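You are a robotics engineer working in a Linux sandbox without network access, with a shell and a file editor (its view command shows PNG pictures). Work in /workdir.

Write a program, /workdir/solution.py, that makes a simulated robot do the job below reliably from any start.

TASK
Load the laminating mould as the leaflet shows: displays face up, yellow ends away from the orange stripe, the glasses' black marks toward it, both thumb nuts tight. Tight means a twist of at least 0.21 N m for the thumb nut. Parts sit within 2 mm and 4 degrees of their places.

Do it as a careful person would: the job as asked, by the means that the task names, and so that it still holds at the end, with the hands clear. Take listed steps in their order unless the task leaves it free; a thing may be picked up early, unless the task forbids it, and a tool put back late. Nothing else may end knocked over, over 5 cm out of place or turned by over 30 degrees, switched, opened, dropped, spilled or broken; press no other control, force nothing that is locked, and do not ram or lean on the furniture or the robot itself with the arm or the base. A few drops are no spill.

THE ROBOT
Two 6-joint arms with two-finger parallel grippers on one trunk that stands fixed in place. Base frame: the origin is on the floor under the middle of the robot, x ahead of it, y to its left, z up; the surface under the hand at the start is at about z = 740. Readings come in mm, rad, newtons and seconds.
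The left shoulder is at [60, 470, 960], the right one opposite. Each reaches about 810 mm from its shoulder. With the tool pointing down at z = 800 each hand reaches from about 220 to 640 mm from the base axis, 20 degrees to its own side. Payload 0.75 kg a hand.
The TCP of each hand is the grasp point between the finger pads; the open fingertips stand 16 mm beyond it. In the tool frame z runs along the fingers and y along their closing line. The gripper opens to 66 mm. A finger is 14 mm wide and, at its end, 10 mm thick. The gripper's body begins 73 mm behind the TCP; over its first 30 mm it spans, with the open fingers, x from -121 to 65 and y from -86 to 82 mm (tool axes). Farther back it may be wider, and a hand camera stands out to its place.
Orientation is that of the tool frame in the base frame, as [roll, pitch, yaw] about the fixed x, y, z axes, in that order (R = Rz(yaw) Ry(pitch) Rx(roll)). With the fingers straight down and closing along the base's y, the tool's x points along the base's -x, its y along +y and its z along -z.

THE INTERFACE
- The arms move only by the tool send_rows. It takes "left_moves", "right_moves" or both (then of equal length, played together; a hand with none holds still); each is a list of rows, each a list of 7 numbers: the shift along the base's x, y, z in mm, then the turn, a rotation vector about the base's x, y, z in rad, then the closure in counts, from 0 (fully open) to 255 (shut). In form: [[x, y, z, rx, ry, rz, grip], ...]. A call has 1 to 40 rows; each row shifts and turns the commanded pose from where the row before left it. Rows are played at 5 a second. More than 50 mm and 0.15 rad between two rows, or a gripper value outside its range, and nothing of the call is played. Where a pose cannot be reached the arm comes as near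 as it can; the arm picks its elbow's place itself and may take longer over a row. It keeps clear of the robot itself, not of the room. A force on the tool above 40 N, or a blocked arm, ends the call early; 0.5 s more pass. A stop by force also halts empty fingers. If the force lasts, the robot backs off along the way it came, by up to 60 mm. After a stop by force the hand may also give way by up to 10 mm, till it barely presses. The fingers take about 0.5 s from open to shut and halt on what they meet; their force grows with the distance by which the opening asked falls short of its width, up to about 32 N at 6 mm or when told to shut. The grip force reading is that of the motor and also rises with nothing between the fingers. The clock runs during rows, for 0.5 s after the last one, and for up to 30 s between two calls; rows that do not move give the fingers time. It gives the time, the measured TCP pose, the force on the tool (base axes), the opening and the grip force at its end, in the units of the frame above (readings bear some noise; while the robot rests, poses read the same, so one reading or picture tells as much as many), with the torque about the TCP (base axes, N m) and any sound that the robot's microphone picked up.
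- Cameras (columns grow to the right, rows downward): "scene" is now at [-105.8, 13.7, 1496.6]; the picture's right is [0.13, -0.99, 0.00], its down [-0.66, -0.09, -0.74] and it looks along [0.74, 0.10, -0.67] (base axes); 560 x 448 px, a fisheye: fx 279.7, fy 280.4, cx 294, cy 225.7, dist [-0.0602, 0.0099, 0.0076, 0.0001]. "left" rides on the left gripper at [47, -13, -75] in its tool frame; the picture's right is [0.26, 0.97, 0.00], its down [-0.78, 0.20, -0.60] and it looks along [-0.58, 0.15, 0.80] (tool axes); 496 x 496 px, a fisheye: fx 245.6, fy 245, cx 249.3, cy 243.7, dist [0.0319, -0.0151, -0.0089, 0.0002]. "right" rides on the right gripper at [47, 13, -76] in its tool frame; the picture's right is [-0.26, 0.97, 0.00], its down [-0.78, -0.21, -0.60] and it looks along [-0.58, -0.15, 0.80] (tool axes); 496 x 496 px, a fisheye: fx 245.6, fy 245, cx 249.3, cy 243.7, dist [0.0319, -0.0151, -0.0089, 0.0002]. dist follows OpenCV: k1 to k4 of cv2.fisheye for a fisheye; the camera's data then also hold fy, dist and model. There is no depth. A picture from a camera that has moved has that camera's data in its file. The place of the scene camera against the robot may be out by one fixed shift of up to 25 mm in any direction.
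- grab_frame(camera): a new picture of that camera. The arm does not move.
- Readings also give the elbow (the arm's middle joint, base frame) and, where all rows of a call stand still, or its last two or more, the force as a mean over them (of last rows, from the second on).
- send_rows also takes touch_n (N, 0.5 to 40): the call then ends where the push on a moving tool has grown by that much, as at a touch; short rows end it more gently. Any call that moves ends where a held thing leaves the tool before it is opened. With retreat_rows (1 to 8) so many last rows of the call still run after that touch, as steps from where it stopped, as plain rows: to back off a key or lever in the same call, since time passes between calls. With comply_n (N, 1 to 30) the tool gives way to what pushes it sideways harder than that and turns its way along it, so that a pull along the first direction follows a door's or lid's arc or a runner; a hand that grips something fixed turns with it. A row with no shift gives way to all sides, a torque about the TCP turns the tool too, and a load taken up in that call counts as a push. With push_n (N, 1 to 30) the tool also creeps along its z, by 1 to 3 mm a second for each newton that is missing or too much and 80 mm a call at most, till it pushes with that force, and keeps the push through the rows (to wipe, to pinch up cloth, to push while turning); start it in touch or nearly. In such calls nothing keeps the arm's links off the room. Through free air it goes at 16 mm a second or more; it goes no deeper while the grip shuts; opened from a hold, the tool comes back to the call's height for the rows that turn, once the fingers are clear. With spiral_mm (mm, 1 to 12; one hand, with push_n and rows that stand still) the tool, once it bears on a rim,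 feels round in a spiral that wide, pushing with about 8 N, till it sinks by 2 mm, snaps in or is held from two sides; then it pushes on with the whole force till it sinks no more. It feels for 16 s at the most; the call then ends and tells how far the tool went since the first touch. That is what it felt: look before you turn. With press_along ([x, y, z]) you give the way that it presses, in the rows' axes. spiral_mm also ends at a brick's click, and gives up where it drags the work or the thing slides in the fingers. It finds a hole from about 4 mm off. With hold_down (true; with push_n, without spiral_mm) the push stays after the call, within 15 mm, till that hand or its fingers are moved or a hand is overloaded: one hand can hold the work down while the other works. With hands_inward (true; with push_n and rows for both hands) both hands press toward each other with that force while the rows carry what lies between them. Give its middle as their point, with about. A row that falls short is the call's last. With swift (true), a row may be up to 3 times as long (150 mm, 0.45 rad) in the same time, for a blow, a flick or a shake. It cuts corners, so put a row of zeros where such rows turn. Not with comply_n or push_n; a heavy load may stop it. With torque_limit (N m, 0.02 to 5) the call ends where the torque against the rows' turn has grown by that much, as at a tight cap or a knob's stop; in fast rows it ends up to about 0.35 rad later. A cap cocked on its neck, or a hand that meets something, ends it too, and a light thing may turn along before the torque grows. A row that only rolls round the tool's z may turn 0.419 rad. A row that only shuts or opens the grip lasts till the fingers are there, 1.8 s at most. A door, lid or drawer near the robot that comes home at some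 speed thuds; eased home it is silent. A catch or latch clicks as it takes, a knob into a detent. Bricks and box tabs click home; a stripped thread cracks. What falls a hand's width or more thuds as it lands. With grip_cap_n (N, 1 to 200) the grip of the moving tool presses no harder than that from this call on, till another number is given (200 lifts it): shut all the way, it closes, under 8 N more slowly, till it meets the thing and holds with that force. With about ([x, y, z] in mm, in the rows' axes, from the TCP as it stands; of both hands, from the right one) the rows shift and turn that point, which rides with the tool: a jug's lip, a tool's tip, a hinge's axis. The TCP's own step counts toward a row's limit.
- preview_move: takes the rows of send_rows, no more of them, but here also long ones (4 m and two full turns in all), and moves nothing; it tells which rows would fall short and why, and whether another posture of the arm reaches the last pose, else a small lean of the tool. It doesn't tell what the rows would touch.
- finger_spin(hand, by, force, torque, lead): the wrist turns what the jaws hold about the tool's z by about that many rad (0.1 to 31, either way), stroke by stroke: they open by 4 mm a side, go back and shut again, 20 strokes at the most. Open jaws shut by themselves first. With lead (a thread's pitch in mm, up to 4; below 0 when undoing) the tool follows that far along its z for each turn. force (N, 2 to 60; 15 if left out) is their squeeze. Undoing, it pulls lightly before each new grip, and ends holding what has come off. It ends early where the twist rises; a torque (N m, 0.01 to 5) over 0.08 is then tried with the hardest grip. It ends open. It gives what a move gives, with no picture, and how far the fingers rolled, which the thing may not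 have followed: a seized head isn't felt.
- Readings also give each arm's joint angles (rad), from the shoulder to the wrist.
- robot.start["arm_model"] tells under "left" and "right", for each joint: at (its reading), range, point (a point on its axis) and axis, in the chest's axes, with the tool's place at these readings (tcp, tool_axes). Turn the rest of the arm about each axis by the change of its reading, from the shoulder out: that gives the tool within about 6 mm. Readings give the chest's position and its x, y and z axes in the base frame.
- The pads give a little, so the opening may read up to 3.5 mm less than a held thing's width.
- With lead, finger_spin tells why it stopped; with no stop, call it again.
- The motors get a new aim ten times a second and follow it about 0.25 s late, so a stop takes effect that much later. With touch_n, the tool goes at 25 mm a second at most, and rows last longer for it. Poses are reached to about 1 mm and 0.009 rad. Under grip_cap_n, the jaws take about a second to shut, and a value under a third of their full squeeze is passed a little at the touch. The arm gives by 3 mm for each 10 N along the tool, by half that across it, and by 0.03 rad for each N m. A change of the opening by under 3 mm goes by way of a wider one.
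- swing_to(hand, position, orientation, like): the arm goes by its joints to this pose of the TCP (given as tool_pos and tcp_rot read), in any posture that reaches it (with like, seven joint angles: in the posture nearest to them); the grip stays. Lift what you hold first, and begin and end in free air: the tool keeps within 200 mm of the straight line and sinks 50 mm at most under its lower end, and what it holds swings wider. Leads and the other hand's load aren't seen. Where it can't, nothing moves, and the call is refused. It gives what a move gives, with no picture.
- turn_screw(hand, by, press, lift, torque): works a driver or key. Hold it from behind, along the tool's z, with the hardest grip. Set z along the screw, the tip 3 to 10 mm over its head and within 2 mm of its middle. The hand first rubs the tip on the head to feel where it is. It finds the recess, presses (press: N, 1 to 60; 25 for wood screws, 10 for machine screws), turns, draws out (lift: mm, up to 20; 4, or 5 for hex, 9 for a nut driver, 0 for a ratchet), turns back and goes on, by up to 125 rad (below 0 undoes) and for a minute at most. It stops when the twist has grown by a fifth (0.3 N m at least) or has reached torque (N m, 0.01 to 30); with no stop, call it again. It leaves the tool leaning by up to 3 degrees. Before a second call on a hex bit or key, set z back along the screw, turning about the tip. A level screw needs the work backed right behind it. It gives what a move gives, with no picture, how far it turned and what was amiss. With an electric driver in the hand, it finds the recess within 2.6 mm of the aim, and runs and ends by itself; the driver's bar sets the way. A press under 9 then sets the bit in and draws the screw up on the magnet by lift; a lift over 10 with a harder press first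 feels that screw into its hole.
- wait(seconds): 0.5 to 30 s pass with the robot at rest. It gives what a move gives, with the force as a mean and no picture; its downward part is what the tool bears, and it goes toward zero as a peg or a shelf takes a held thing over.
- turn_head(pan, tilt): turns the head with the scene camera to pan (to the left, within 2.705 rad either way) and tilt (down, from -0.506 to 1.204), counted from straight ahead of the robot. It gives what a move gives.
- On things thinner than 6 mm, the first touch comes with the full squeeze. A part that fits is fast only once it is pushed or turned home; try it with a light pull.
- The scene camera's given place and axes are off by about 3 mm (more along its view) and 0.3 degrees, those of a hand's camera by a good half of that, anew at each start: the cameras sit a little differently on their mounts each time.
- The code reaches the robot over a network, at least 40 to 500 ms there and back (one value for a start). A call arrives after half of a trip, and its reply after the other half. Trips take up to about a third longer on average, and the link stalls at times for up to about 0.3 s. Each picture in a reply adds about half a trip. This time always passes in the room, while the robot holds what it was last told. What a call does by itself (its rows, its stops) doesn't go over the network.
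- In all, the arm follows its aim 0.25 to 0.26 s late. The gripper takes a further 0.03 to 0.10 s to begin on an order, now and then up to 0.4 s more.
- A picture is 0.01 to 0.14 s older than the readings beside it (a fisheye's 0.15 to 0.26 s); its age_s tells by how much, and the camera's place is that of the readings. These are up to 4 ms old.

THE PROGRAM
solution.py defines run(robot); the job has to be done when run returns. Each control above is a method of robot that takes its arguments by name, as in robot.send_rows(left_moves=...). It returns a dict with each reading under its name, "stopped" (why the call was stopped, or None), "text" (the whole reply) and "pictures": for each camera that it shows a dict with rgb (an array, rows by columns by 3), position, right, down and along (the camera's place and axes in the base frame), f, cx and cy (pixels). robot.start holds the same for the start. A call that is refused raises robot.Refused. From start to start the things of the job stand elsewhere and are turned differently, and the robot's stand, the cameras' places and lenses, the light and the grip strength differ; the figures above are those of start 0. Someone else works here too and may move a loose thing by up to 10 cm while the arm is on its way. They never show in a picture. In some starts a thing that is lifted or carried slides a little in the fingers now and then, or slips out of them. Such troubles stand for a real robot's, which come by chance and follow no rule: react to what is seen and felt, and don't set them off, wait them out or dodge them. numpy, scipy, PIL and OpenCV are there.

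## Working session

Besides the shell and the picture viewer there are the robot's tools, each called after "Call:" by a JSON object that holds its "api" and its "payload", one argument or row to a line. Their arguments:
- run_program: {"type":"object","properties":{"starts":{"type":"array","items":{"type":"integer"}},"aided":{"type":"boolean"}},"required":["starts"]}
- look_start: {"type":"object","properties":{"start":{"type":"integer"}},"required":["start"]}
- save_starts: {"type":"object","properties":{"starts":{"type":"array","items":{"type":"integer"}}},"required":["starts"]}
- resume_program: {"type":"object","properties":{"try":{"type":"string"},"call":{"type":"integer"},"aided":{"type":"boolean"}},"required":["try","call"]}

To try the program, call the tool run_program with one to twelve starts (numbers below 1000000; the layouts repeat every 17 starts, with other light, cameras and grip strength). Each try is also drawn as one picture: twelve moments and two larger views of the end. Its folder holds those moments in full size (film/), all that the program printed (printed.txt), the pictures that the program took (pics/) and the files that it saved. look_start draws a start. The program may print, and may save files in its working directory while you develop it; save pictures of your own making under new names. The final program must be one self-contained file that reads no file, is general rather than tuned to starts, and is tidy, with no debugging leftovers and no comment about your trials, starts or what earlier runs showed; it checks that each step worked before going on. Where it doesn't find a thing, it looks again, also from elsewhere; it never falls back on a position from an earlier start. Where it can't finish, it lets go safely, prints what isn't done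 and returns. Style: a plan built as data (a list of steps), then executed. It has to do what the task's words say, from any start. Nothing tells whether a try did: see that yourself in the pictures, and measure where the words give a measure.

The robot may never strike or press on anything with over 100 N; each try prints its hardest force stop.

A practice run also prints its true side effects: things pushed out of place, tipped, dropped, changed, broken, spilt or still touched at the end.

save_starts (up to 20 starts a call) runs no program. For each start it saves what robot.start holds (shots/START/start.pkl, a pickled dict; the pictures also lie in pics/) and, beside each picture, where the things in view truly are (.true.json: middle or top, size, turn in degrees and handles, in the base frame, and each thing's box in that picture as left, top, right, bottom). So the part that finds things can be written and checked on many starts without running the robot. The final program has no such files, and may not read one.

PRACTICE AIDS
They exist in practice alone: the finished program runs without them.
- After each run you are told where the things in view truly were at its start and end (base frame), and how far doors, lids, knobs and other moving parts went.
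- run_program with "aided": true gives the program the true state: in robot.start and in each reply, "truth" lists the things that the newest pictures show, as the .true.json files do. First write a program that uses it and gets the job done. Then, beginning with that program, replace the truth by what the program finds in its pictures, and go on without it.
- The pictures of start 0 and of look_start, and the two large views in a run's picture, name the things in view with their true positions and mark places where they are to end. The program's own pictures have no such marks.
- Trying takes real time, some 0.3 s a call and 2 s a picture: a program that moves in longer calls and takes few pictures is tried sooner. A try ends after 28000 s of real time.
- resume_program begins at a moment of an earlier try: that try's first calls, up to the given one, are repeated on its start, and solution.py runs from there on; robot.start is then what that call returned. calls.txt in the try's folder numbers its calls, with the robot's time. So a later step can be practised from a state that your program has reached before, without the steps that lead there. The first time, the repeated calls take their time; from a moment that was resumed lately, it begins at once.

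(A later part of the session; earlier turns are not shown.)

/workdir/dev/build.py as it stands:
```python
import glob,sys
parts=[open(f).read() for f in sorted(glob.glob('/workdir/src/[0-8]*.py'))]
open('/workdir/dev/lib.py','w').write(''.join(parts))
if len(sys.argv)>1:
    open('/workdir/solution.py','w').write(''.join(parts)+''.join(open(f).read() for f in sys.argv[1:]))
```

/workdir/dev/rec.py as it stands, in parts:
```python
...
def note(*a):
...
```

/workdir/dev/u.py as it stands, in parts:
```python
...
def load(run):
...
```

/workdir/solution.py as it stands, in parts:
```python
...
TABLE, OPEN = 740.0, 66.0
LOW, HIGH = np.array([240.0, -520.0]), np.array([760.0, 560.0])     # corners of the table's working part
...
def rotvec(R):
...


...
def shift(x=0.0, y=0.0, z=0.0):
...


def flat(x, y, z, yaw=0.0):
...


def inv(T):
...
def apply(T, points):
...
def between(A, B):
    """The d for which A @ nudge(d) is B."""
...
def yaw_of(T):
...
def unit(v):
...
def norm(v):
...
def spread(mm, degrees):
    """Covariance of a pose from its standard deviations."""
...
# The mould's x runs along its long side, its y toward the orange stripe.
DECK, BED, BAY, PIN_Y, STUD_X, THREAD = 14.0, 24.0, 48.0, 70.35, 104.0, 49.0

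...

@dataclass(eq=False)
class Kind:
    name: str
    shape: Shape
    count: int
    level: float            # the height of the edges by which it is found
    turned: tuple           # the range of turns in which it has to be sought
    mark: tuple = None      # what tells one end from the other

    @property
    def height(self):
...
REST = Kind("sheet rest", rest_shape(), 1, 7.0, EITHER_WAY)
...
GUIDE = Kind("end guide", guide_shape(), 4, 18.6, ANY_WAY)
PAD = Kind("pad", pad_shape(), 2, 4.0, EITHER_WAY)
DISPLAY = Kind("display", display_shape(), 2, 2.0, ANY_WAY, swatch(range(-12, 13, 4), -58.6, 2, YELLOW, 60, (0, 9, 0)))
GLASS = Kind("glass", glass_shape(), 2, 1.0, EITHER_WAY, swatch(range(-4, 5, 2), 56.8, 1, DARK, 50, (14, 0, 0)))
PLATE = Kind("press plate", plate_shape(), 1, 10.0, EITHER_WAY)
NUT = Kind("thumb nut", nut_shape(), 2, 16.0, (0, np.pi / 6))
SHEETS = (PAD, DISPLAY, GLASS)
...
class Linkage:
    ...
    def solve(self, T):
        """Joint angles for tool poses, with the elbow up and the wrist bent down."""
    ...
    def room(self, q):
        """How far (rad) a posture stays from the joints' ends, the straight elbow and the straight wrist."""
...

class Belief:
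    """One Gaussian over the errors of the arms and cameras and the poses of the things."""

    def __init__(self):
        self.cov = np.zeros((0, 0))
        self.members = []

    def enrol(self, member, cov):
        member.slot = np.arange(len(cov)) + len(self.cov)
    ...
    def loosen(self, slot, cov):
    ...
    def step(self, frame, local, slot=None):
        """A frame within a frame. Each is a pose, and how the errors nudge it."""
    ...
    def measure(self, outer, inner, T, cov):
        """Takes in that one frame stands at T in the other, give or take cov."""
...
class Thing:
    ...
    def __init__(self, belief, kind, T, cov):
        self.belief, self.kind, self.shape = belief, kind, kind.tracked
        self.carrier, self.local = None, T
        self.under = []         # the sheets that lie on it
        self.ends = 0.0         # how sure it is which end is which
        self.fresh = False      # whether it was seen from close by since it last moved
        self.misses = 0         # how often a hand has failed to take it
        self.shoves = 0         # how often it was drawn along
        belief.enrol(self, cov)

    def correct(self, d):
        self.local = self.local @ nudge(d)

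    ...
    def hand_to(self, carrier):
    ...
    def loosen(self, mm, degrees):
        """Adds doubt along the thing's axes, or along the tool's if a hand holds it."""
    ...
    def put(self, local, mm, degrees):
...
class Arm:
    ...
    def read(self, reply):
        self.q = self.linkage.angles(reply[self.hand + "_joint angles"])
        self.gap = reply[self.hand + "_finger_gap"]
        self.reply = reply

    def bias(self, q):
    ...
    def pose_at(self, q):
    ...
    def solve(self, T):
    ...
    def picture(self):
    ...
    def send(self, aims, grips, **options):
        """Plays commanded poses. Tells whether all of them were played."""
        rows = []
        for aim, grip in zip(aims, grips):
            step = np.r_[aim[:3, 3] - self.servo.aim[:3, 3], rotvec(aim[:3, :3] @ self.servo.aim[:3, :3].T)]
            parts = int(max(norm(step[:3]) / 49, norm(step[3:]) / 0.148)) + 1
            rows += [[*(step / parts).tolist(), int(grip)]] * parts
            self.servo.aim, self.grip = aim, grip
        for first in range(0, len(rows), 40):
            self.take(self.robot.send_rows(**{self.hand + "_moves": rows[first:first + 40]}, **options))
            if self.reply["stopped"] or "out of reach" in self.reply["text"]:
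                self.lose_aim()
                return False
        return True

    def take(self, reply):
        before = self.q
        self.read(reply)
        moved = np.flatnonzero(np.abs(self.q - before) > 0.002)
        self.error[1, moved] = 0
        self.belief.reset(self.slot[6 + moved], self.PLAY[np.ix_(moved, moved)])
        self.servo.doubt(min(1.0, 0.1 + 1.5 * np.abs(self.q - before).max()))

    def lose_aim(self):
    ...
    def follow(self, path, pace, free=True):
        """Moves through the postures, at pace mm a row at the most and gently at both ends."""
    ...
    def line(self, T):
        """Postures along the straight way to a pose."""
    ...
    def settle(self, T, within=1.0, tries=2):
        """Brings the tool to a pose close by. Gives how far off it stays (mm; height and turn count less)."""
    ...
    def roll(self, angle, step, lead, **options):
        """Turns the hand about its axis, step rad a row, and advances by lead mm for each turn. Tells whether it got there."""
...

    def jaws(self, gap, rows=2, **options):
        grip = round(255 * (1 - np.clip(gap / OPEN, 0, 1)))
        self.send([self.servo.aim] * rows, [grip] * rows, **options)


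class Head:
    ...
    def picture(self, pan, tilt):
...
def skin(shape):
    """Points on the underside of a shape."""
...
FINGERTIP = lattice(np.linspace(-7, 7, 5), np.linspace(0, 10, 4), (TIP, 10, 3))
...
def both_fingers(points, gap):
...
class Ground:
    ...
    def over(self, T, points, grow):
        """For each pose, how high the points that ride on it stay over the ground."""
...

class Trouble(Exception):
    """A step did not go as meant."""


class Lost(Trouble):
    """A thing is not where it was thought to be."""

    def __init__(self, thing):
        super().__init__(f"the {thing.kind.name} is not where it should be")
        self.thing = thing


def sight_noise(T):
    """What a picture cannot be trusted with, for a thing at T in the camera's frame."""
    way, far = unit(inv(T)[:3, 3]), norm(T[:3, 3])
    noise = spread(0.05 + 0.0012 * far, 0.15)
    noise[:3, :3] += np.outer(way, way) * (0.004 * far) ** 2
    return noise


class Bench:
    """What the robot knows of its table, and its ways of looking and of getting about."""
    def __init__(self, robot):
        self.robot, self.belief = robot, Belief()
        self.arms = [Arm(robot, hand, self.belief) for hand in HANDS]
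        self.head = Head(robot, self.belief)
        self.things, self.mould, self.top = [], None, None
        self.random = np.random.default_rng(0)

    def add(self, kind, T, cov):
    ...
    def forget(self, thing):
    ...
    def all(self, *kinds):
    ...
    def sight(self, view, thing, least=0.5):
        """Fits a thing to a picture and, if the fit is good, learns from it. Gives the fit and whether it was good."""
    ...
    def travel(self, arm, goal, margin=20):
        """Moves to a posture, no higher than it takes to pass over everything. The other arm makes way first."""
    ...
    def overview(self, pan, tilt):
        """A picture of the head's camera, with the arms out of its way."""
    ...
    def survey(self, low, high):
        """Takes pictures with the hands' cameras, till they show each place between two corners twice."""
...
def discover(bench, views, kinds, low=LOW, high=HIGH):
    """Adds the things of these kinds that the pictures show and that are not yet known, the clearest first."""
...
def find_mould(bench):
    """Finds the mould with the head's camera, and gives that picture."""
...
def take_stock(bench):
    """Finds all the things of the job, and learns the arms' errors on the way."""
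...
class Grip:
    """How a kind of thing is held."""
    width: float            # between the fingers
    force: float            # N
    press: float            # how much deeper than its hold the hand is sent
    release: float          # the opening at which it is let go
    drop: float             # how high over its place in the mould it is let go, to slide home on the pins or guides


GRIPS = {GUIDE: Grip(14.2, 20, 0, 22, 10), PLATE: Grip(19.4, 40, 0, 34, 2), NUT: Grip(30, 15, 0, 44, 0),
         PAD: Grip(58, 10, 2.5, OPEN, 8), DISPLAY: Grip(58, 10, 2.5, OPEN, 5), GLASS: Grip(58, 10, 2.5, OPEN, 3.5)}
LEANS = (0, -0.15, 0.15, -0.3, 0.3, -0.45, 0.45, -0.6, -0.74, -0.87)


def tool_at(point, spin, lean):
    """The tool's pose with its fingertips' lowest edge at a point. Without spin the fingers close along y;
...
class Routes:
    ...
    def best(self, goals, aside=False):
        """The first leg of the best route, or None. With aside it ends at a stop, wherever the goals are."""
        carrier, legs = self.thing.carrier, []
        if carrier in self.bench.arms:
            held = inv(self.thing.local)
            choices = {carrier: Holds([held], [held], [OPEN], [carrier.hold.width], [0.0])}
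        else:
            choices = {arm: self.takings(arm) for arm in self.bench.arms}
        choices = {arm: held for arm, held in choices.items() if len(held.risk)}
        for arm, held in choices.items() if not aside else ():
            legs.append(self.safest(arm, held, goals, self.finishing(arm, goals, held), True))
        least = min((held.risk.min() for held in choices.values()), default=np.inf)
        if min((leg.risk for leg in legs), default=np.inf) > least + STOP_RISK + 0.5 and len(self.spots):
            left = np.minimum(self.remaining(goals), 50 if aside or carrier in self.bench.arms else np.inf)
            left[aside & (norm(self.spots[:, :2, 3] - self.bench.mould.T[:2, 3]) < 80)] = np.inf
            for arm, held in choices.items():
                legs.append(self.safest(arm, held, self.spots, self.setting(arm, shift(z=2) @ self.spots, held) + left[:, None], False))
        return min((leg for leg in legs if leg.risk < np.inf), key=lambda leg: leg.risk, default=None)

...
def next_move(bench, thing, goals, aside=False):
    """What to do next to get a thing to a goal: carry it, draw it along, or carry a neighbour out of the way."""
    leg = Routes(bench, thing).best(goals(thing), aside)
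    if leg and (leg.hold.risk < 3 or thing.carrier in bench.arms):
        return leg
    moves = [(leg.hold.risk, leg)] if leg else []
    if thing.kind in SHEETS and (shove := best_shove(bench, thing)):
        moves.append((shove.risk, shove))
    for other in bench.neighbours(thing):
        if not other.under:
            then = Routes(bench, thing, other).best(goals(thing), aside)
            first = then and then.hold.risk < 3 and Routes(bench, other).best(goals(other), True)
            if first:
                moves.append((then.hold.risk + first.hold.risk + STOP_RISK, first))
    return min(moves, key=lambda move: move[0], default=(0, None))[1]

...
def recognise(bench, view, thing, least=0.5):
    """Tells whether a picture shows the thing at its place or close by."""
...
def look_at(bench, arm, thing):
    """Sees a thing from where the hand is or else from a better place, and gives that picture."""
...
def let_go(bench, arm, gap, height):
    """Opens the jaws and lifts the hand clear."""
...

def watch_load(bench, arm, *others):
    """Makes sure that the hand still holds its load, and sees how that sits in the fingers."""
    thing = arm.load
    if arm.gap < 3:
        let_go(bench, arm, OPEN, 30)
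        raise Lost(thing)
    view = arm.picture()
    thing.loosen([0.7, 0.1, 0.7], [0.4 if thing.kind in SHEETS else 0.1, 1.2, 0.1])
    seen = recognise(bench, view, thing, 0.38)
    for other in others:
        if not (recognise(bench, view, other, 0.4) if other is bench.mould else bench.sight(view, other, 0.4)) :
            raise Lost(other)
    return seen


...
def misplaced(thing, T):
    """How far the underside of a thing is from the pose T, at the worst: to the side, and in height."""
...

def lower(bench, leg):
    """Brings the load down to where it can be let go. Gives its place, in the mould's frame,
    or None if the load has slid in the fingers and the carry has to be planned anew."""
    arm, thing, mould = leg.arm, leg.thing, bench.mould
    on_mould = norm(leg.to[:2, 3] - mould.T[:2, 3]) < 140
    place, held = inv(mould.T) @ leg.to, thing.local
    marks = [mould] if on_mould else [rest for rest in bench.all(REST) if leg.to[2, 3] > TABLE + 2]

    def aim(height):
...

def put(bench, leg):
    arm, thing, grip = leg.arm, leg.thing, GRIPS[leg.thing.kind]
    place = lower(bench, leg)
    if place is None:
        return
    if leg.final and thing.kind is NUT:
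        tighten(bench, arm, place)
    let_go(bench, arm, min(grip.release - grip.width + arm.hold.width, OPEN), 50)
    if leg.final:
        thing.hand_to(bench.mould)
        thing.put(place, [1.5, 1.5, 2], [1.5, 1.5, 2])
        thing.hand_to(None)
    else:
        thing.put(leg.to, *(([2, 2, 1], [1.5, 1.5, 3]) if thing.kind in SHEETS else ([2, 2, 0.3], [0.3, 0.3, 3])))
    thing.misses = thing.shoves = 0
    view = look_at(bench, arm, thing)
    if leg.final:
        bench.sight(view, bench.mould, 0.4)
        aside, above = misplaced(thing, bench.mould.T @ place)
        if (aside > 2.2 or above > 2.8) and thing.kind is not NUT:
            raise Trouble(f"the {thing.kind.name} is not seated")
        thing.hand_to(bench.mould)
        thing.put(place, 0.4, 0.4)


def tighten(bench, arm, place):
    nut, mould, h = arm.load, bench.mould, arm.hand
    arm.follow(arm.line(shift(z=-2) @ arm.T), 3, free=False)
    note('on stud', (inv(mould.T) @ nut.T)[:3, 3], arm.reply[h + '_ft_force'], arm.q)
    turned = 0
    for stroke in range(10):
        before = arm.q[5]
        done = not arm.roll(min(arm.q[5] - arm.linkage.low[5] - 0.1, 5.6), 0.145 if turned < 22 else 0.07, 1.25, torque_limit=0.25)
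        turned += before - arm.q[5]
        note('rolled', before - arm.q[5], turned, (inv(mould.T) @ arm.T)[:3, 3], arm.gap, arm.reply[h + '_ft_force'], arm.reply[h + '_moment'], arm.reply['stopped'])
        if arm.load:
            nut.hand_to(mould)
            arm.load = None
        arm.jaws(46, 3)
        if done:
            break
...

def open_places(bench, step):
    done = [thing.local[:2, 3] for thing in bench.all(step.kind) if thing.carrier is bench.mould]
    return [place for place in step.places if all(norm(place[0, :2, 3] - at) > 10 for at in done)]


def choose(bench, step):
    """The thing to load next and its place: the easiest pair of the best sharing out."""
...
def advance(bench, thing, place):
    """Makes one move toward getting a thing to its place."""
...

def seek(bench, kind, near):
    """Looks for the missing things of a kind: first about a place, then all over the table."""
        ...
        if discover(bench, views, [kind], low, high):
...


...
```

View /workdir/pics/a.png

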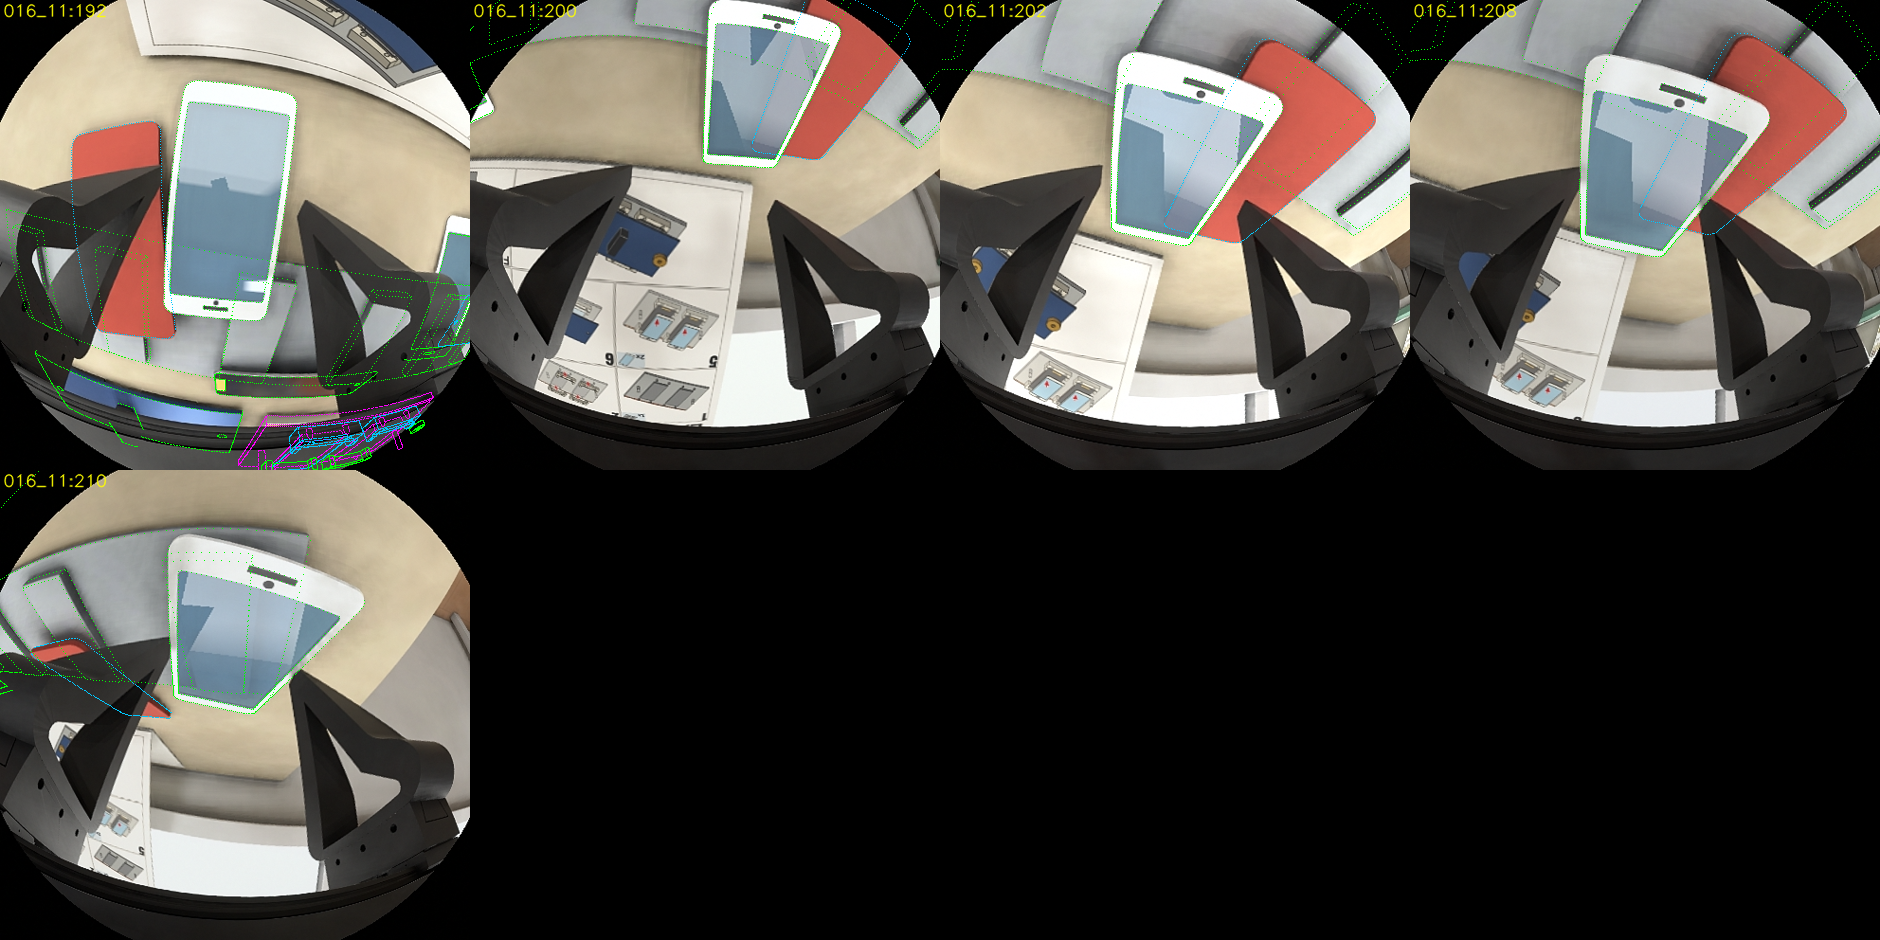

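```bash
cd /workdir && python - <<'E'
def sub(p,a,b,n=1):
    p='src/'+p; s=open(p).read(); assert s.count(a)>=1,(p,a); open(p,'w').write(s.replace(a,b) if n==0 else s.replace(a,b,n))
open('dev/ed.py','w').write('''def sub(p,a,b):
    import glob
    p=glob.glob('/workdir/src/'+p+'*')[0]; s=open(p).read(); assert s.count(a)==1,(p,s.count(a),a); open(p,'w').write(s.replace(a,b))
def cut(p,a,b,new=''):
    import glob
    p=glob.glob('/workdir/src/'+p+'*')[0]; s=open(p).read(); i=s.index(a); j=s.index(b,i) if b else len(s); open(p,'w').write(s[:i]+new+s[j:])
''')
E
cd dev && python - <<'E'
from ed import *
cut('60','class Trouble','def sight_noise')
sub('45','''class Belief:''','''class Trouble(Exception):
    """A step did not go as meant."""


class Lost(Trouble):
    """A thing is not where it was thought to be."""

    def __init__(self, thing):
        super().__init__(f"the {thing.kind.name} is not where it should be")
        self.thing = thing


class Belief:''')
sub('45','''        belief.enrol(self, cov)

    def correct(self, d):
        self.local''','''        self.screwed = 0.0      # how far a nut was turned down its stud (rad)
        self.tight = False
        belief.enrol(self, cov)

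    def correct(self, d):
        self.local''')
sub('50','''                self.lose_aim()
                return False''','''                self.lose_aim()
                if self.load and "left the tool" in self.reply["text"]:
                    raise Lost(self.load)
                return False''')
sub('50','''        self.gap = reply[self.hand + "_finger_gap"]
''','''        self.gap = reply[self.hand + "_finger_gap"]
        self.twist = reply[self.hand + "_moment"] @ self.linkage.tool(self.q)[:3, 2]
''')
sub('50','''    def jaws(self''','''    def stay(self, rows, **options):
        """Lets the robot move the tool by feel, after which its aim is no longer known."""
        self.send([self.servo.aim] * rows, [self.grip] * rows, **options)
        self.lose_aim()

    def jaws(self''')
cut('80','def watch_load','def take','''def watch_load(bench, arm):
    """Makes sure that the hand still holds its load, and sees how that sits in the fingers. Gives the picture."""
    thing = arm.load
    if arm.gap < arm.hold.width / 2:
        raise Lost(thing)
    view = arm.picture()
    thing.loosen([0.7, 0.1, 0.7], [0.4 if thing.kind in SHEETS else 0.1, 1.2, 0.1])
    if not recognise(bench, view, thing, 0.38):
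        thing.misses += 1
        raise Trouble(f"the {thing.kind.name} is not seen in the hand") if thing.misses < 4 else Lost(thing)
    return view


def see_mould(bench, view):
    """Tells whether a picture shows the mould, or the plate on it, where it should be."""
    marks = [thing for thing in bench.all(PLATE) if thing.carrier is bench.mould] + [bench.mould]
    for loose in (False, True):
        if loose:
            bench.mould.loosen([5, 5, 0.05], [0.02, 0.02, 2])
        if any([bench.sight(view, mark, 0.4 + 0.08 * loose)[1] for mark in marks]):
            return True
    return False


''')
cut('80','def lower','def put','''def feel_for_stud(arm):
    """Presses a nut lightly on the end of its stud, feels round till it sinks, and takes the strain off the arm."""
    arm.stay(3, push_n=5, spiral_mm=5)
    note('spiral', arm.reply['text'].split('\\n')[-1], arm.reply[arm.hand + '_ft_force'])
    arm.stay(8, comply_n=1)
    note('complied', arm.reply[arm.hand + '_ft_force'])


def lower(bench, leg):
    """Brings the load down to where it can be let go. Gives its place, in the mould's frame,
    or None if the load has slid in the fingers and the carry has to be planned anew."""
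    arm, thing, mould, grip = leg.arm, leg.thing, bench.mould, GRIPS[leg.thing.kind]
    on_mould = norm(leg.to[:2, 3] - mould.T[:2, 3]) < 140
    place, held, ground = inv(mould.T) @ leg.to, thing.local, bench.ground()

    def aim(height):
        return shift(z=height) @ (mould.T @ place if on_mould else leg.to) @ inv(thing.local)

    def slid():
        return norm(between(held, thing.local) * [1, 1, 1, 60, 60, 60]) > 7

    height = max(4 - ground.over(leg.to, skin(thing.shape), 4), 8)
    drop = max(grip.drop if leg.final else 1.5, 0.5 - ground.over(aim(0), both_fingers(FINGERTIP, arm.gap - 3), 0))
    for back in (0, 50):
        bench.travel(arm, arm.solve(shift(*back * unit(aim(0)[:3, 0] * [-1, -1, 0])) @ aim(height + 4 + back / 2)))
        view = watch_load(bench, arm)
        for rest in bench.all(REST) * (not on_mould):
            bench.sight(view, rest)
        if not on_mould or see_mould(bench, view):
            break
    else:
        raise Lost(mould)
    lead = np.zeros(3)
    for attempt in range(6):
        if slid():
            return None
        off = arm.settle(aim(height), 1.0 if leg.final else 2.5)
        note('settled', off)
        if off > 4:
            continue
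        arm.follow(arm.line(shift(*lead) @ aim(drop)), 4, free=False)
        if leg.final and thing.kind is NUT and (inv(aim(0)) @ arm.T)[2, 3] < -1.7:
            feel_for_stud(arm)
        view = watch_load(bench, arm)
        if on_mould:
            see_mould(bench, view)
        aside, above = misplaced(thing, aim(drop) @ thing.local)
        note('lowered', drop, arm.reply[arm.hand + '_ft_force'])
        if not leg.final or aside < grip.aside and above < grip.above:
            return place
        lead += 0.6 * np.clip((aim(drop) - arm.T)[:3, 3], -3, 3)
        arm.follow(arm.line(aim(height + 2)), 4)
    raise Trouble(f"the {thing.kind.name} did not go in")


''')
cut('80','def put',None,'''def put(bench, leg):
    arm, thing, grip = leg.arm, leg.thing, GRIPS[leg.thing.kind]
    place = lower(bench, leg)
    if place is None:
        return
    let_go(bench, arm, min(grip.release - grip.width + arm.hold.width, OPEN), 50)
    if leg.final:
        thing.hand_to(bench.mould)
        thing.put(place, [1.5, 1.5, 2], [1.5, 1.5, 2 + 10 * (thing.kind is NUT)])
        thing.hand_to(None)
    else:
        thing.put(leg.to, *(([2, 2, 1], [1.5, 1.5, 3]) if thing.kind in SHEETS else ([2, 2, 0.3], [0.3, 0.3, 3])))
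    thing.misses = thing.shoves = 0
    view = look_at(bench, arm, thing)
    if leg.final:
        see_mould(bench, view)
        if thing.kind is NUT:
            place = place @ flat(0, 0, 0, yaw_of(inv(bench.mould.T @ place) @ thing.T))
        aside, above = misplaced(thing, bench.mould.T @ place)
        if aside > 2.2 or above > 2.8:
            raise Trouble(f"the {thing.kind.name} is not seated")
        thing.hand_to(bench.mould)
        bench.belief.measure(bench.mould.frame, thing.frame, place, spread([0.5, 0.5, 0.3], [0.2, 0.2, 0.4]))


# ---------------------------------------------------------------- tightening a nut

def grasp_nut(bench, nut):
    """Closes an upright hand on a nut that sits on its stud, with the wrist wound back. Gives that arm."""
    def tool(height):
        return tool_at(nut.T[:3, 3] + [0, 0, 6 + height], 0, 0)

    def posture(height):
        return np.r_[arm.solve(tool(height))[:5], arm.linkage.high[5] - 0.07]

    arm = min(bench.arms, key=lambda arm: norm(arm.linkage.shoulder - nut.T[:3, 3]))
    if norm((arm.T - tool(0))[:3, 3]) > 25:
        bench.travel(arm, posture(16))
    else:
        arm.follow([np.r_[posture(16)[:5], arm.q[5]], posture(16)], 49)
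    bench.mould.loosen([1, 1, 0], [0, 0, 0.5])
    view = arm.picture()
    if not see_mould(bench, view):
        raise Lost(bench.mould)
    nut.loosen([0.3, 0.3, 0.7], [0.3, 0.3, 15])
    if not recognise(bench, view, nut, 0.4):
        raise Lost(nut)
    arm.follow(posture(0), 6)
    off = arm.settle(arm.pose_at(posture(0)), 1.5)
    note('nut', nut.local[:3, 3], bench.mould.T[:2, 3], np.degrees(yaw_of(bench.mould.T)), 'settled', off)
    if off > 4:
        raise Trouble("the hand does not get to the thumb nut")
    arm.jaws(0, 6, grip_cap_n=40)
    note('closed', arm.gap, (inv(nut.T) @ arm.T)[:3, 3], arm.reply[arm.hand + '_ft_force'], arm.twist)
    if abs(arm.gap - 28) > 4:
        arm.jaws(OPEN, 4)
        raise Trouble("the fingers missed the thumb nut")
    return arm


def stroke(bench, nut):
    """Turns a nut by one sweep of the wrist, slowly once it is nearly home."""
    arm = grasp_nut(bench, nut)
    before = arm.q[5]
    free = arm.roll(before - arm.linkage.low[5] - 0.07, 0.145 if nut.screwed < 30 else 0.04, PITCH, torque_limit=0.25 if nut.screwed < 30 else 0.12)
    nut.screwed += before - arm.q[5]
    note('rolled', before - arm.q[5], nut.screwed, (inv(nut.T) @ arm.T)[:3, 3], arm.gap, arm.reply[arm.hand + '_ft_force'], arm.twist, arm.reply['stopped'])
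    if not free:
        nut.tight = finish(bench, arm, nut)
    arm.jaws(OPEN, 4)
    nut.local[2, 3] = max(nut.local[2, 3] - PITCH * (before - arm.q[5]) / (2 * np.pi), HOME)
''')
sub('25','''DECK, BED, BAY, PIN_Y, STUD_X, THREAD = 14.0, 24.0, 48.0, 70.35, 104.0, 49.0''','''DECK, BED, BAY, PIN_Y, STUD_X = 14.0, 24.0, 48.0, 70.35, 104.0
THREAD, HOME, PITCH = 49.0, 41.0, 1.25      # the heights at which a nut's thread takes and at which it is home''')
cut('70','''    drop: float''','LEANS','''    drop: float             # how high over its place in the mould it is let go, to slide home on the pins or guides
    aside: float = 1.7      # how far to the side of that it may then be,
    above: float = 4.5      # and how far above


GRIPS = {GUIDE: Grip(14.2, 20, 0, 22, 10, 1.9), PLATE: Grip(19.4, 40, 0, 34, 1, 3.4, 6.5), NUT: Grip(30, 15, 0, OPEN, 0, 3.4, 2.0),
         PAD: Grip(58, 10, 2.5, OPEN, 8), DISPLAY: Grip(58, 10, 2.5, OPEN, 5), GLASS: Grip(58, 10, 2.5, OPEN, 3.5)}
''')
# held things always get a leg
sub('72','''            held = inv(self.thing.local)
''','''            held = inv(self.thing.local)
            held[2, 3] -= min(apply(held, both_fingers(FINGERTIP, carrier.gap))[:, 2].min(), 0)
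''')
sub('74','''    if leg and (leg.hold.risk < 3 or thing.carrier in bench.arms):''','''    if thing.carrier in bench.arms or leg and leg.hold.risk < 3:''')
cut('85','@dataclass','def open_places','''@dataclass
class Step:
    """What is to be done to all things of one kind. A place lists, in the mould's frame, the poses that are right for it."""
    text: str
    work: callable          # makes one move toward it, and tells whether it is all done
    kind: Kind
    places: list = ()


''')
cut('85','def seek',None,'''def load(bench, step):
    """Puts the things in their places."""
    if not open_places(bench, step):
        return True
    if all(thing.carrier is bench.mould for thing in bench.all(step.kind)):
        seek(bench, step.kind, bench.mould.T)
    if bench.task is None or bench.task[0] not in bench.things or bench.task[0].carrier is bench.mould:
        bench.task = choose(bench, step)
    advance(bench, *bench.task)
    return False


def tighten(bench, step):
    """Turns the nuts down their studs till they are tight."""
    loose = [nut for nut in bench.all(step.kind) if not nut.tight]
    if loose:
        stroke(bench, loose[0])
    return not loose


def in_bays(z, *turns):
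    return [np.array([flat(x, 0, z, turn) for turn in turns]) for x in (-BAY, BAY)]


PLAN = [
    Step("set the end guides on their pins, arms inward", load, GUIDE,
         [np.array([flat(x, y, DECK, np.pi * (y > 0))]) for x in (-BAY, BAY) for y in (PIN_Y, -PIN_Y)]),
    Step("lay a pad in each bay", load, PAD, in_bays(BED, 0, np.pi)),
    Step("lay the displays on the pads, yellow ends away from the stripe", load, DISPLAY, in_bays(BED + 4, 0)),
    Step("lay the glasses on the displays, black marks toward the stripe", load, GLASS, in_bays(BED + 6, 0)),
    Step("set the press plate over the studs", load, PLATE, [np.array([flat(0, 0, BED + 7, turn) for turn in (0, np.pi)])]),
    Step("set a thumb nut on each stud", load, NUT,
         [np.array([flat(x, 0, THREAD, turn) for turn in np.arange(12) * np.pi / 6]) for x in (-STUD_X, STUD_X)]),
    Step("tighten both thumb nuts", tighten, NUT),
]


def seek(bench, kind, last):
    """Looks for the missing things of a kind: first about the pose where one last was, then all over the table."""
    near = last[:2, 3]
    for low, high in ((np.maximum(near - 150, LOW), np.minimum(near + 150, HIGH)), (LOW, HIGH)):
        views = bench.survey(low, high) + ([bench.overview(0, 0.8)] if kind.big else [])
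        if discover(bench, views, [kind], low, high):
            return
    raise Trouble(f"a {kind.name} is not to be found")


def recover(bench, thing):
    """Finds a thing again that was moved or has slipped out of the fingers."""
    if thing is bench.mould:
        find_mould(bench)
        return
    last, arm = thing.T, thing.carrier
    bench.forget(thing)
    if arm in bench.arms:
        arm.load = None
        let_go(bench, arm, OPEN, 30)
    seek(bench, thing.kind, last)


def carry_out(bench, step):
    """Does one step of the plan; a trouble leads to a new look and a new try."""
    troubles, lost = 0, None
    for _ in range(40 * step.kind.count):
        try:
            if lost:
                thing, lost = lost, None
                recover(bench, thing)
            if step.work(bench, step):
                return
        except Trouble as trouble:
            note('TROUBLE', trouble)
            troubles, lost = troubles + 1, trouble.thing if isinstance(trouble, Lost) else None
            if troubles > 10:
                raise
    raise Trouble("it took too many moves")


def run(robot):
    bench, left = Bench(robot), list(PLAN)
    try:
        take_stock(bench)
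        while left:
            carry_out(bench, left[0])
            left.pop(0)
    except Trouble as trouble:
        print(f"Stopped: {trouble}. Not done:", "; ".join(step.text for step in left))
    for arm in bench.arms:
        bench.travel(arm, arm.parked)
''')
sub('60','''        self.things, self.mould, self.top = [], None, None
''','''        self.things, self.mould, self.top = [], None, None
        self.task = None        # the thing that is being loaded, and its place
''')
E
cat > e7.py <<'E'

PLAN=PLAN[4:]; PLAN[0].places=[shift(z=-7)@p for p in PLAN[0].places]
_n=[0]
def finish(bench, arm, nut):
    h=arm.hand; _n[0]+=1
    arm.picture(); arm.jaws(OPEN,4); nut.local[2,3]=HOME; grasp_nut(bench,nut)
    q0=arm.q[5]; c=0
    def go(a):
        nonlocal c; c+=a
        aim=arm.servo.aim@flat(0,0,0,a); arm.send([aim]*3,[arm.grip]*3)
        note('tq %.2f %.3f %.2f'%(c,q0-arm.q[5],arm.twist),arm.gap,arm.reply['stopped'] or '',[l for l in arm.reply['text'].split('\n') if 'sound' in l or 'heard' in l] or '')
        return abs(arm.twist)
    for k in range(25):
        if go(0.04)>(0.4 if _n[0]==1 else 1.0): break
    arm.picture()
    if _n[0]==1:
        for k in range(8): go(-0.03)
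        arm.picture()
        for k in range(14):
            if go(0.04)>0.4: break
    return True
_run0=run
def probe(robot):
    import pickle
    B=Bench(robot); rnd=np.random.default_rng(1); out=[]
    for arm in B.arms:
        side=np.sign(arm.linkage.shoulder[1]); n=0; A=arm.linkage.tool(arm.q)
        while n<350:
            p=np.array([rnd.uniform(220,400),side*rnd.uniform(-250,500),rnd.uniform(745,850)])
            T=tool_at(p,rnd.uniform(-np.pi,np.pi),rnd.uniform(-0.87,0.45)); q=arm.linkage.solve(T)
            if arm.linkage.room(q)<0.02: continue
            n+=1; path=arm.linkage.tool(arm.q+(q-arm.q)*np.linspace(0,1,7)[:,None])
            path[1:-1,2,3]+=0
            rows=[[*(b[:3,3]-a[:3,3]),*rotvec(b[:3,:3]@a[:3,:3].T),0] for a,b in zip(path,path[1:])]
            try: t=robot.robot.preview_move(**{arm.hand+'_moves':[[float(x) for x in r[:6]]+[0] for r in rows]})['text']
            except Exception as e: t='REFUSED '+str(e)
            out.append((arm.hand,T,q,t))
    pickle.dump(out,open('probe.pkl','wb'))
def run(robot):
    m=[t for t in robot.start['truth'] if 'mould' in t['name']][0]
    (probe if abs(m['centre'][1]+47)<3 else _run0)(robot)
E
cd .. && python dev/build.py dev/e7.py dev/rec.py && python -m pyflakes solution.py 2>/dev/null | head; python -c "import ast;ast.parse(open('solution.py').read())"
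```

```text
(no output)
```

Call:
{"api": "run_program", "payload": {
  "starts": [0,2,4,14],
  "aided": true
}}

```text
start 0: the program ran to its end; ended at 98 s after 700 calls; force stops 0; side effects: none; picture: runs/019_start0/film.png
truly, at the start (base frame, mm): laminating mould middle [376.0, -47.0, 766.0], turned -79.0 degrees; end guide middle [288.0, -279.0, 751.0], turned -94.0 degrees; end guide middle [416.0, -260.0, 751.0], turned -114.0 degrees; end guide middle [576.0, -377.0, 751.0], turned -120.0 degrees; end guide middle [499.0, -323.0, 751.0], turned -90.0 degrees; silicone pad middle [604.0, 303.0, 751.0], turned -115.0 degrees; silicone pad middle [612.0, 212.0, 752.0], turned -115.0 degrees; bare display middle [563.0, 95.0, 752.0], turned -92.0 degrees; bare display middle [581.0, -25.0, 752.0], turned -74.0 degrees; cover glass middle [651.0, -118.0, 747.0], turned 155.0 degrees; cover glass middle [600.0, -134.0, 753.0], turned 36.0 degrees; press plate middle [400.0, 230.0, 759.0], turned 80.0 degrees; thumb nut middle [424.0, -377.0, 748.0], turned 51.0 degrees; thumb nut middle [559.0, -283.0, 748.0], turned -41.0 degrees; zoom camera middle [505.0, -465.0, 744.0], turned -90.0 degrees; main board middle [435.0, -505.0, 743.0], turned -90.0 degrees
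truly, at the end (base frame, mm): laminating mould middle [376.0, -47.0, 766.0], turned -79.0 degrees; end guide middle [288.0, -279.0, 751.0], turned -94.0 degrees; end guide middle [416.0, -260.0, 751.0], turned -114.0 degrees; end guide middle [576.0, -377.0, 751.0], turned -120.0 degrees; end guide middle [499.0, -323.0, 751.0], turned -90.0 degrees; silicone pad middle [604.0, 303.0, 751.0], turned -115.0 degrees; silicone pad middle [612.0, 212.0, 752.0], turned -115.0 degrees; bare display middle [563.0, 95.0, 752.0], turned -92.0 degrees; bare display middle [581.0, -25.0, 752.0], turned -74.0 degrees; cover glass middle [651.0, -118.0, 747.0], turned 155.0 degrees; cover glass middle [600.0, -134.0, 753.0], turned 36.0 degrees; press plate middle [400.0, 230.0, 759.0], turned 80.0 degrees; thumb nut middle [424.0, -377.0, 748.0], turned 51.0 degrees; thumb nut middle [559.0, -283.0, 748.0], turned -41.0 degrees; zoom camera middle [505.0, -465.0, 744.0], turned -90.0 degrees; main board middle [435.0, -505.0, 743.0], turned -90.0 degrees

start 2: the program ran to its end; ended at 882 s after 346 calls; force stops 0; side effects: none; picture: runs/019_start2/film.png
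truly, at the start (base frame, mm): laminating mould middle [364.0, 21.0, 766.0], turned -93.0 degrees; end guide middle [422.0, -205.0, 751.0], turned -1.0 degrees; end guide middle [317.0, -197.0, 751.0], turned 159.0 degrees; end guide middle [563.0, -282.0, 751.0], turned 143.0 degrees; end guide middle [392.0, -288.0, 751.0], turned -147.0 degrees; silicone pad middle [526.0, 388.0, 753.0], turned 87.0 degrees; silicone pad middle [648.0, 302.0, 749.0], turned 153.0 degrees; bare display middle [525.0, 31.0, 752.0], turned 165.0 degrees; bare display middle [615.0, 4.0, 752.0], turned -36.0 degrees; cover glass middle [545.0, 285.0, 752.0], turned -77.0 degrees; cover glass middle [590.0, -83.0, 752.0], turned 88.0 degrees; press plate middle [328.0, 329.0, 759.0], turned -92.0 degrees; thumb nut middle [481.0, -153.0, 748.0], turned 51.0 degrees; thumb nut middle [621.0, -151.0, 748.0], turned 45.0 degrees; sheet rest middle [563.0, 150.0, 745.0], turned -90.0 degrees; battery cell middle [345.0, -405.0, 743.0], turned -84.0 degrees
truly, at the end (base frame, mm): laminating mould middle [360.0, 22.0, 766.0], turned -93.0 degrees; end guide middle [422.0, -205.0, 751.0], turned -1.0 degrees; end guide middle [317.0, -197.0, 751.0], turned 159.0 degrees; end guide middle [563.0, -282.0, 751.0], turned 143.0 degrees; end guide middle [392.0, -288.0, 751.0], turned -147.0 degrees; silicone pad middle [526.0, 388.0, 753.0], turned 87.0 degrees; silicone pad middle [648.0, 302.0, 749.0], turned 153.0 degrees; bare display middle [525.0, 31.0, 752.0], turned 165.0 degrees; bare display middle [615.0, 4.0, 752.0], turned -36.0 degrees; cover glass middle [545.0, 285.0, 752.0], turned -77.0 degrees; cover glass middle [590.0, -83.0, 752.0], turned 88.0 degrees; press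 plate middle [360.0, 23.0, 783.0], turned -92.0 degrees; thumb nut middle [355.0, -82.0, 789.0], turned -34.0 degrees; thumb nut middle [365.0, 126.0, 790.0], turned -31.0 degrees; battery cell middle [345.0, -470.0, 743.0], turned -90.0 degrees; earpiece middle [425.0, -470.0, 743.0], turned -96.0 degrees

start 4: the program ran to its end; ended at 1123 s after 374 calls; force stops 0; side effects: none; picture: runs/019_start4/film.png
truly, at the start (base frame, mm): laminating mould middle [364.0, 34.0, 766.0], turned -86.0 degrees; end guide middle [326.0, -245.0, 751.0], turned 162.0 degrees; end guide middle [442.0, -170.0, 751.0], turned 74.0 degrees; end guide middle [405.0, -305.0, 751.0], turned 179.0 degrees; end guide middle [520.0, -191.0, 751.0], turned 100.0 degrees; silicone pad middle [513.0, 130.0, 753.0], turned 6.0 degrees; silicone pad middle [640.0, 289.0, 749.0], turned 23.0 degrees; bare display middle [566.0, 238.0, 752.0], turned 64.0 degrees; bare display middle [593.0, 58.0, 752.0], turned 143.0 degrees; cover glass middle [617.0, 267.0, 756.0], turned 43.0 degrees; cover glass middle [585.0, -21.0, 753.0], turned 65.0 degrees; press plate middle [341.0, 335.0, 759.0], turned -94.0 degrees; thumb nut middle [629.0, -264.0, 748.0], turned 134.0 degrees; thumb nut middle [608.0, -153.0, 748.0], turned -178.0 degrees; sheet rest middle [555.0, 173.0, 745.0], turned -93.0 degrees
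truly, at the end (base frame, mm): laminating mould middle [359.0, 35.0, 766.0], turned -85.0 degrees; end guide middle [326.0, -245.0, 751.0], turned 162.0 degrees; end guide middle [442.0, -170.0, 751.0], turned 74.0 degrees; end guide middle [405.0, -305.0, 751.0], turned 179.0 degrees; end guide middle [520.0, -191.0, 751.0], turned 100.0 degrees; silicone pad middle [513.0, 130.0, 753.0], turned 6.0 degrees; silicone pad middle [640.0, 289.0, 749.0], turned 23.0 degrees; bare display middle [566.0, 238.0, 752.0], turned 64.0 degrees; bare display middle [593.0, 58.0, 752.0], turned 143.0 degrees; cover glass middle [617.0, 267.0, 756.0], turned 43.0 degrees; cover glass middle [585.0, -21.0, 753.0], turned 65.0 degrees; press plate middle [359.0, 35.0, 783.0], turned 95.0 degrees; thumb nut middle [369.0, -69.0, 789.0], turned -108.0 degrees; thumb nut middle [350.0, 138.0, 790.0], turned -171.0 degrees; battery cell middle [345.0, -470.0, 743.0], turned -90.0 degrees; earpiece middle [425.0, -470.0, 743.0], turned -96.0 degrees

start 14: the program ran to its end; ended at 383 s after 163 calls; force stops 0; side effects: none; picture: runs/019_start14/film.png
truly, at the start (base frame, mm): laminating mould middle [369.0, -74.0, 766.0], turned -90.0 degrees; end guide middle [310.0, -410.0, 751.0], turned -123.0 degrees; end guide middle [432.0, -388.0, 751.0], turned -61.0 degrees; end guide middle [463.0, -290.0, 751.0], turned 28.0 degrees; end guide middle [580.0, -288.0, 751.0], turned -8.0 degrees; silicone pad middle [535.0, 256.0, 753.0], turned -85.0 degrees; silicone pad middle [626.0, 196.0, 749.0], turned 153.0 degrees; bare display middle [632.0, 63.0, 749.0], turned -100.0 degrees; bare display middle [573.0, -78.0, 753.0], turned 29.0 degrees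; cover glass middle [636.0, -402.0, 741.0], turned -155.0 degrees; cover glass middle [570.0, -142.0, 752.0], turned 30.0 degrees; press plate middle [353.0, 202.0, 759.0], turned -89.0 degrees; thumb nut middle [717.0, -263.0, 748.0], turned -143.0 degrees; thumb nut middle [367.0, -287.0, 748.0], turned -49.0 degrees; zoom camera middle [505.0, -465.0, 744.0], turned -90.0 degrees; sheet rest middle [561.0, 32.0, 745.0], turned -83.0 degrees
truly, at the end (base frame, mm): laminating mould middle [369.0, -74.0, 766.0], turned -90.0 degrees; end guide middle [310.0, -410.0, 751.0], turned -123.0 degrees; end guide middle [432.0, -388.0, 751.0], turned -61.0 degrees; end guide middle [463.0, -290.0, 751.0], turned 28.0 degrees; end guide middle [580.0, -288.0, 751.0], turned -8.0 degrees; silicone pad middle [535.0, 256.0, 753.0], turned -85.0 degrees; silicone pad middle [626.0, 196.0, 749.0], turned 153.0 degrees; bare display middle [632.0, 63.0, 749.0], turned -100.0 degrees; bare display middle [573.0, -78.0, 753.0], turned 29.0 degrees; cover glass middle [636.0, -402.0, 741.0], turned -155.0 degrees; cover glass middle [570.0, -142.0, 752.0], turned 30.0 degrees; press plate middle [369.0, -74.0, 783.0], turned -90.0 degrees; thumb nut middle [717.0, -263.0, 748.0], turned -143.0 degrees; thumb nut middle [328.0, -213.0, 748.0], turned -165.0 degrees; battery cell middle [345.0, -570.0, 743.0], turned -90.0 degrees; battery cell middle [345.0, -505.0, 743.0], turned -84.0 degrees
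Stopped: no hand gets at the thumb nut. Not done: set a thumb nut on each stud; tighten both thumb nuts
```

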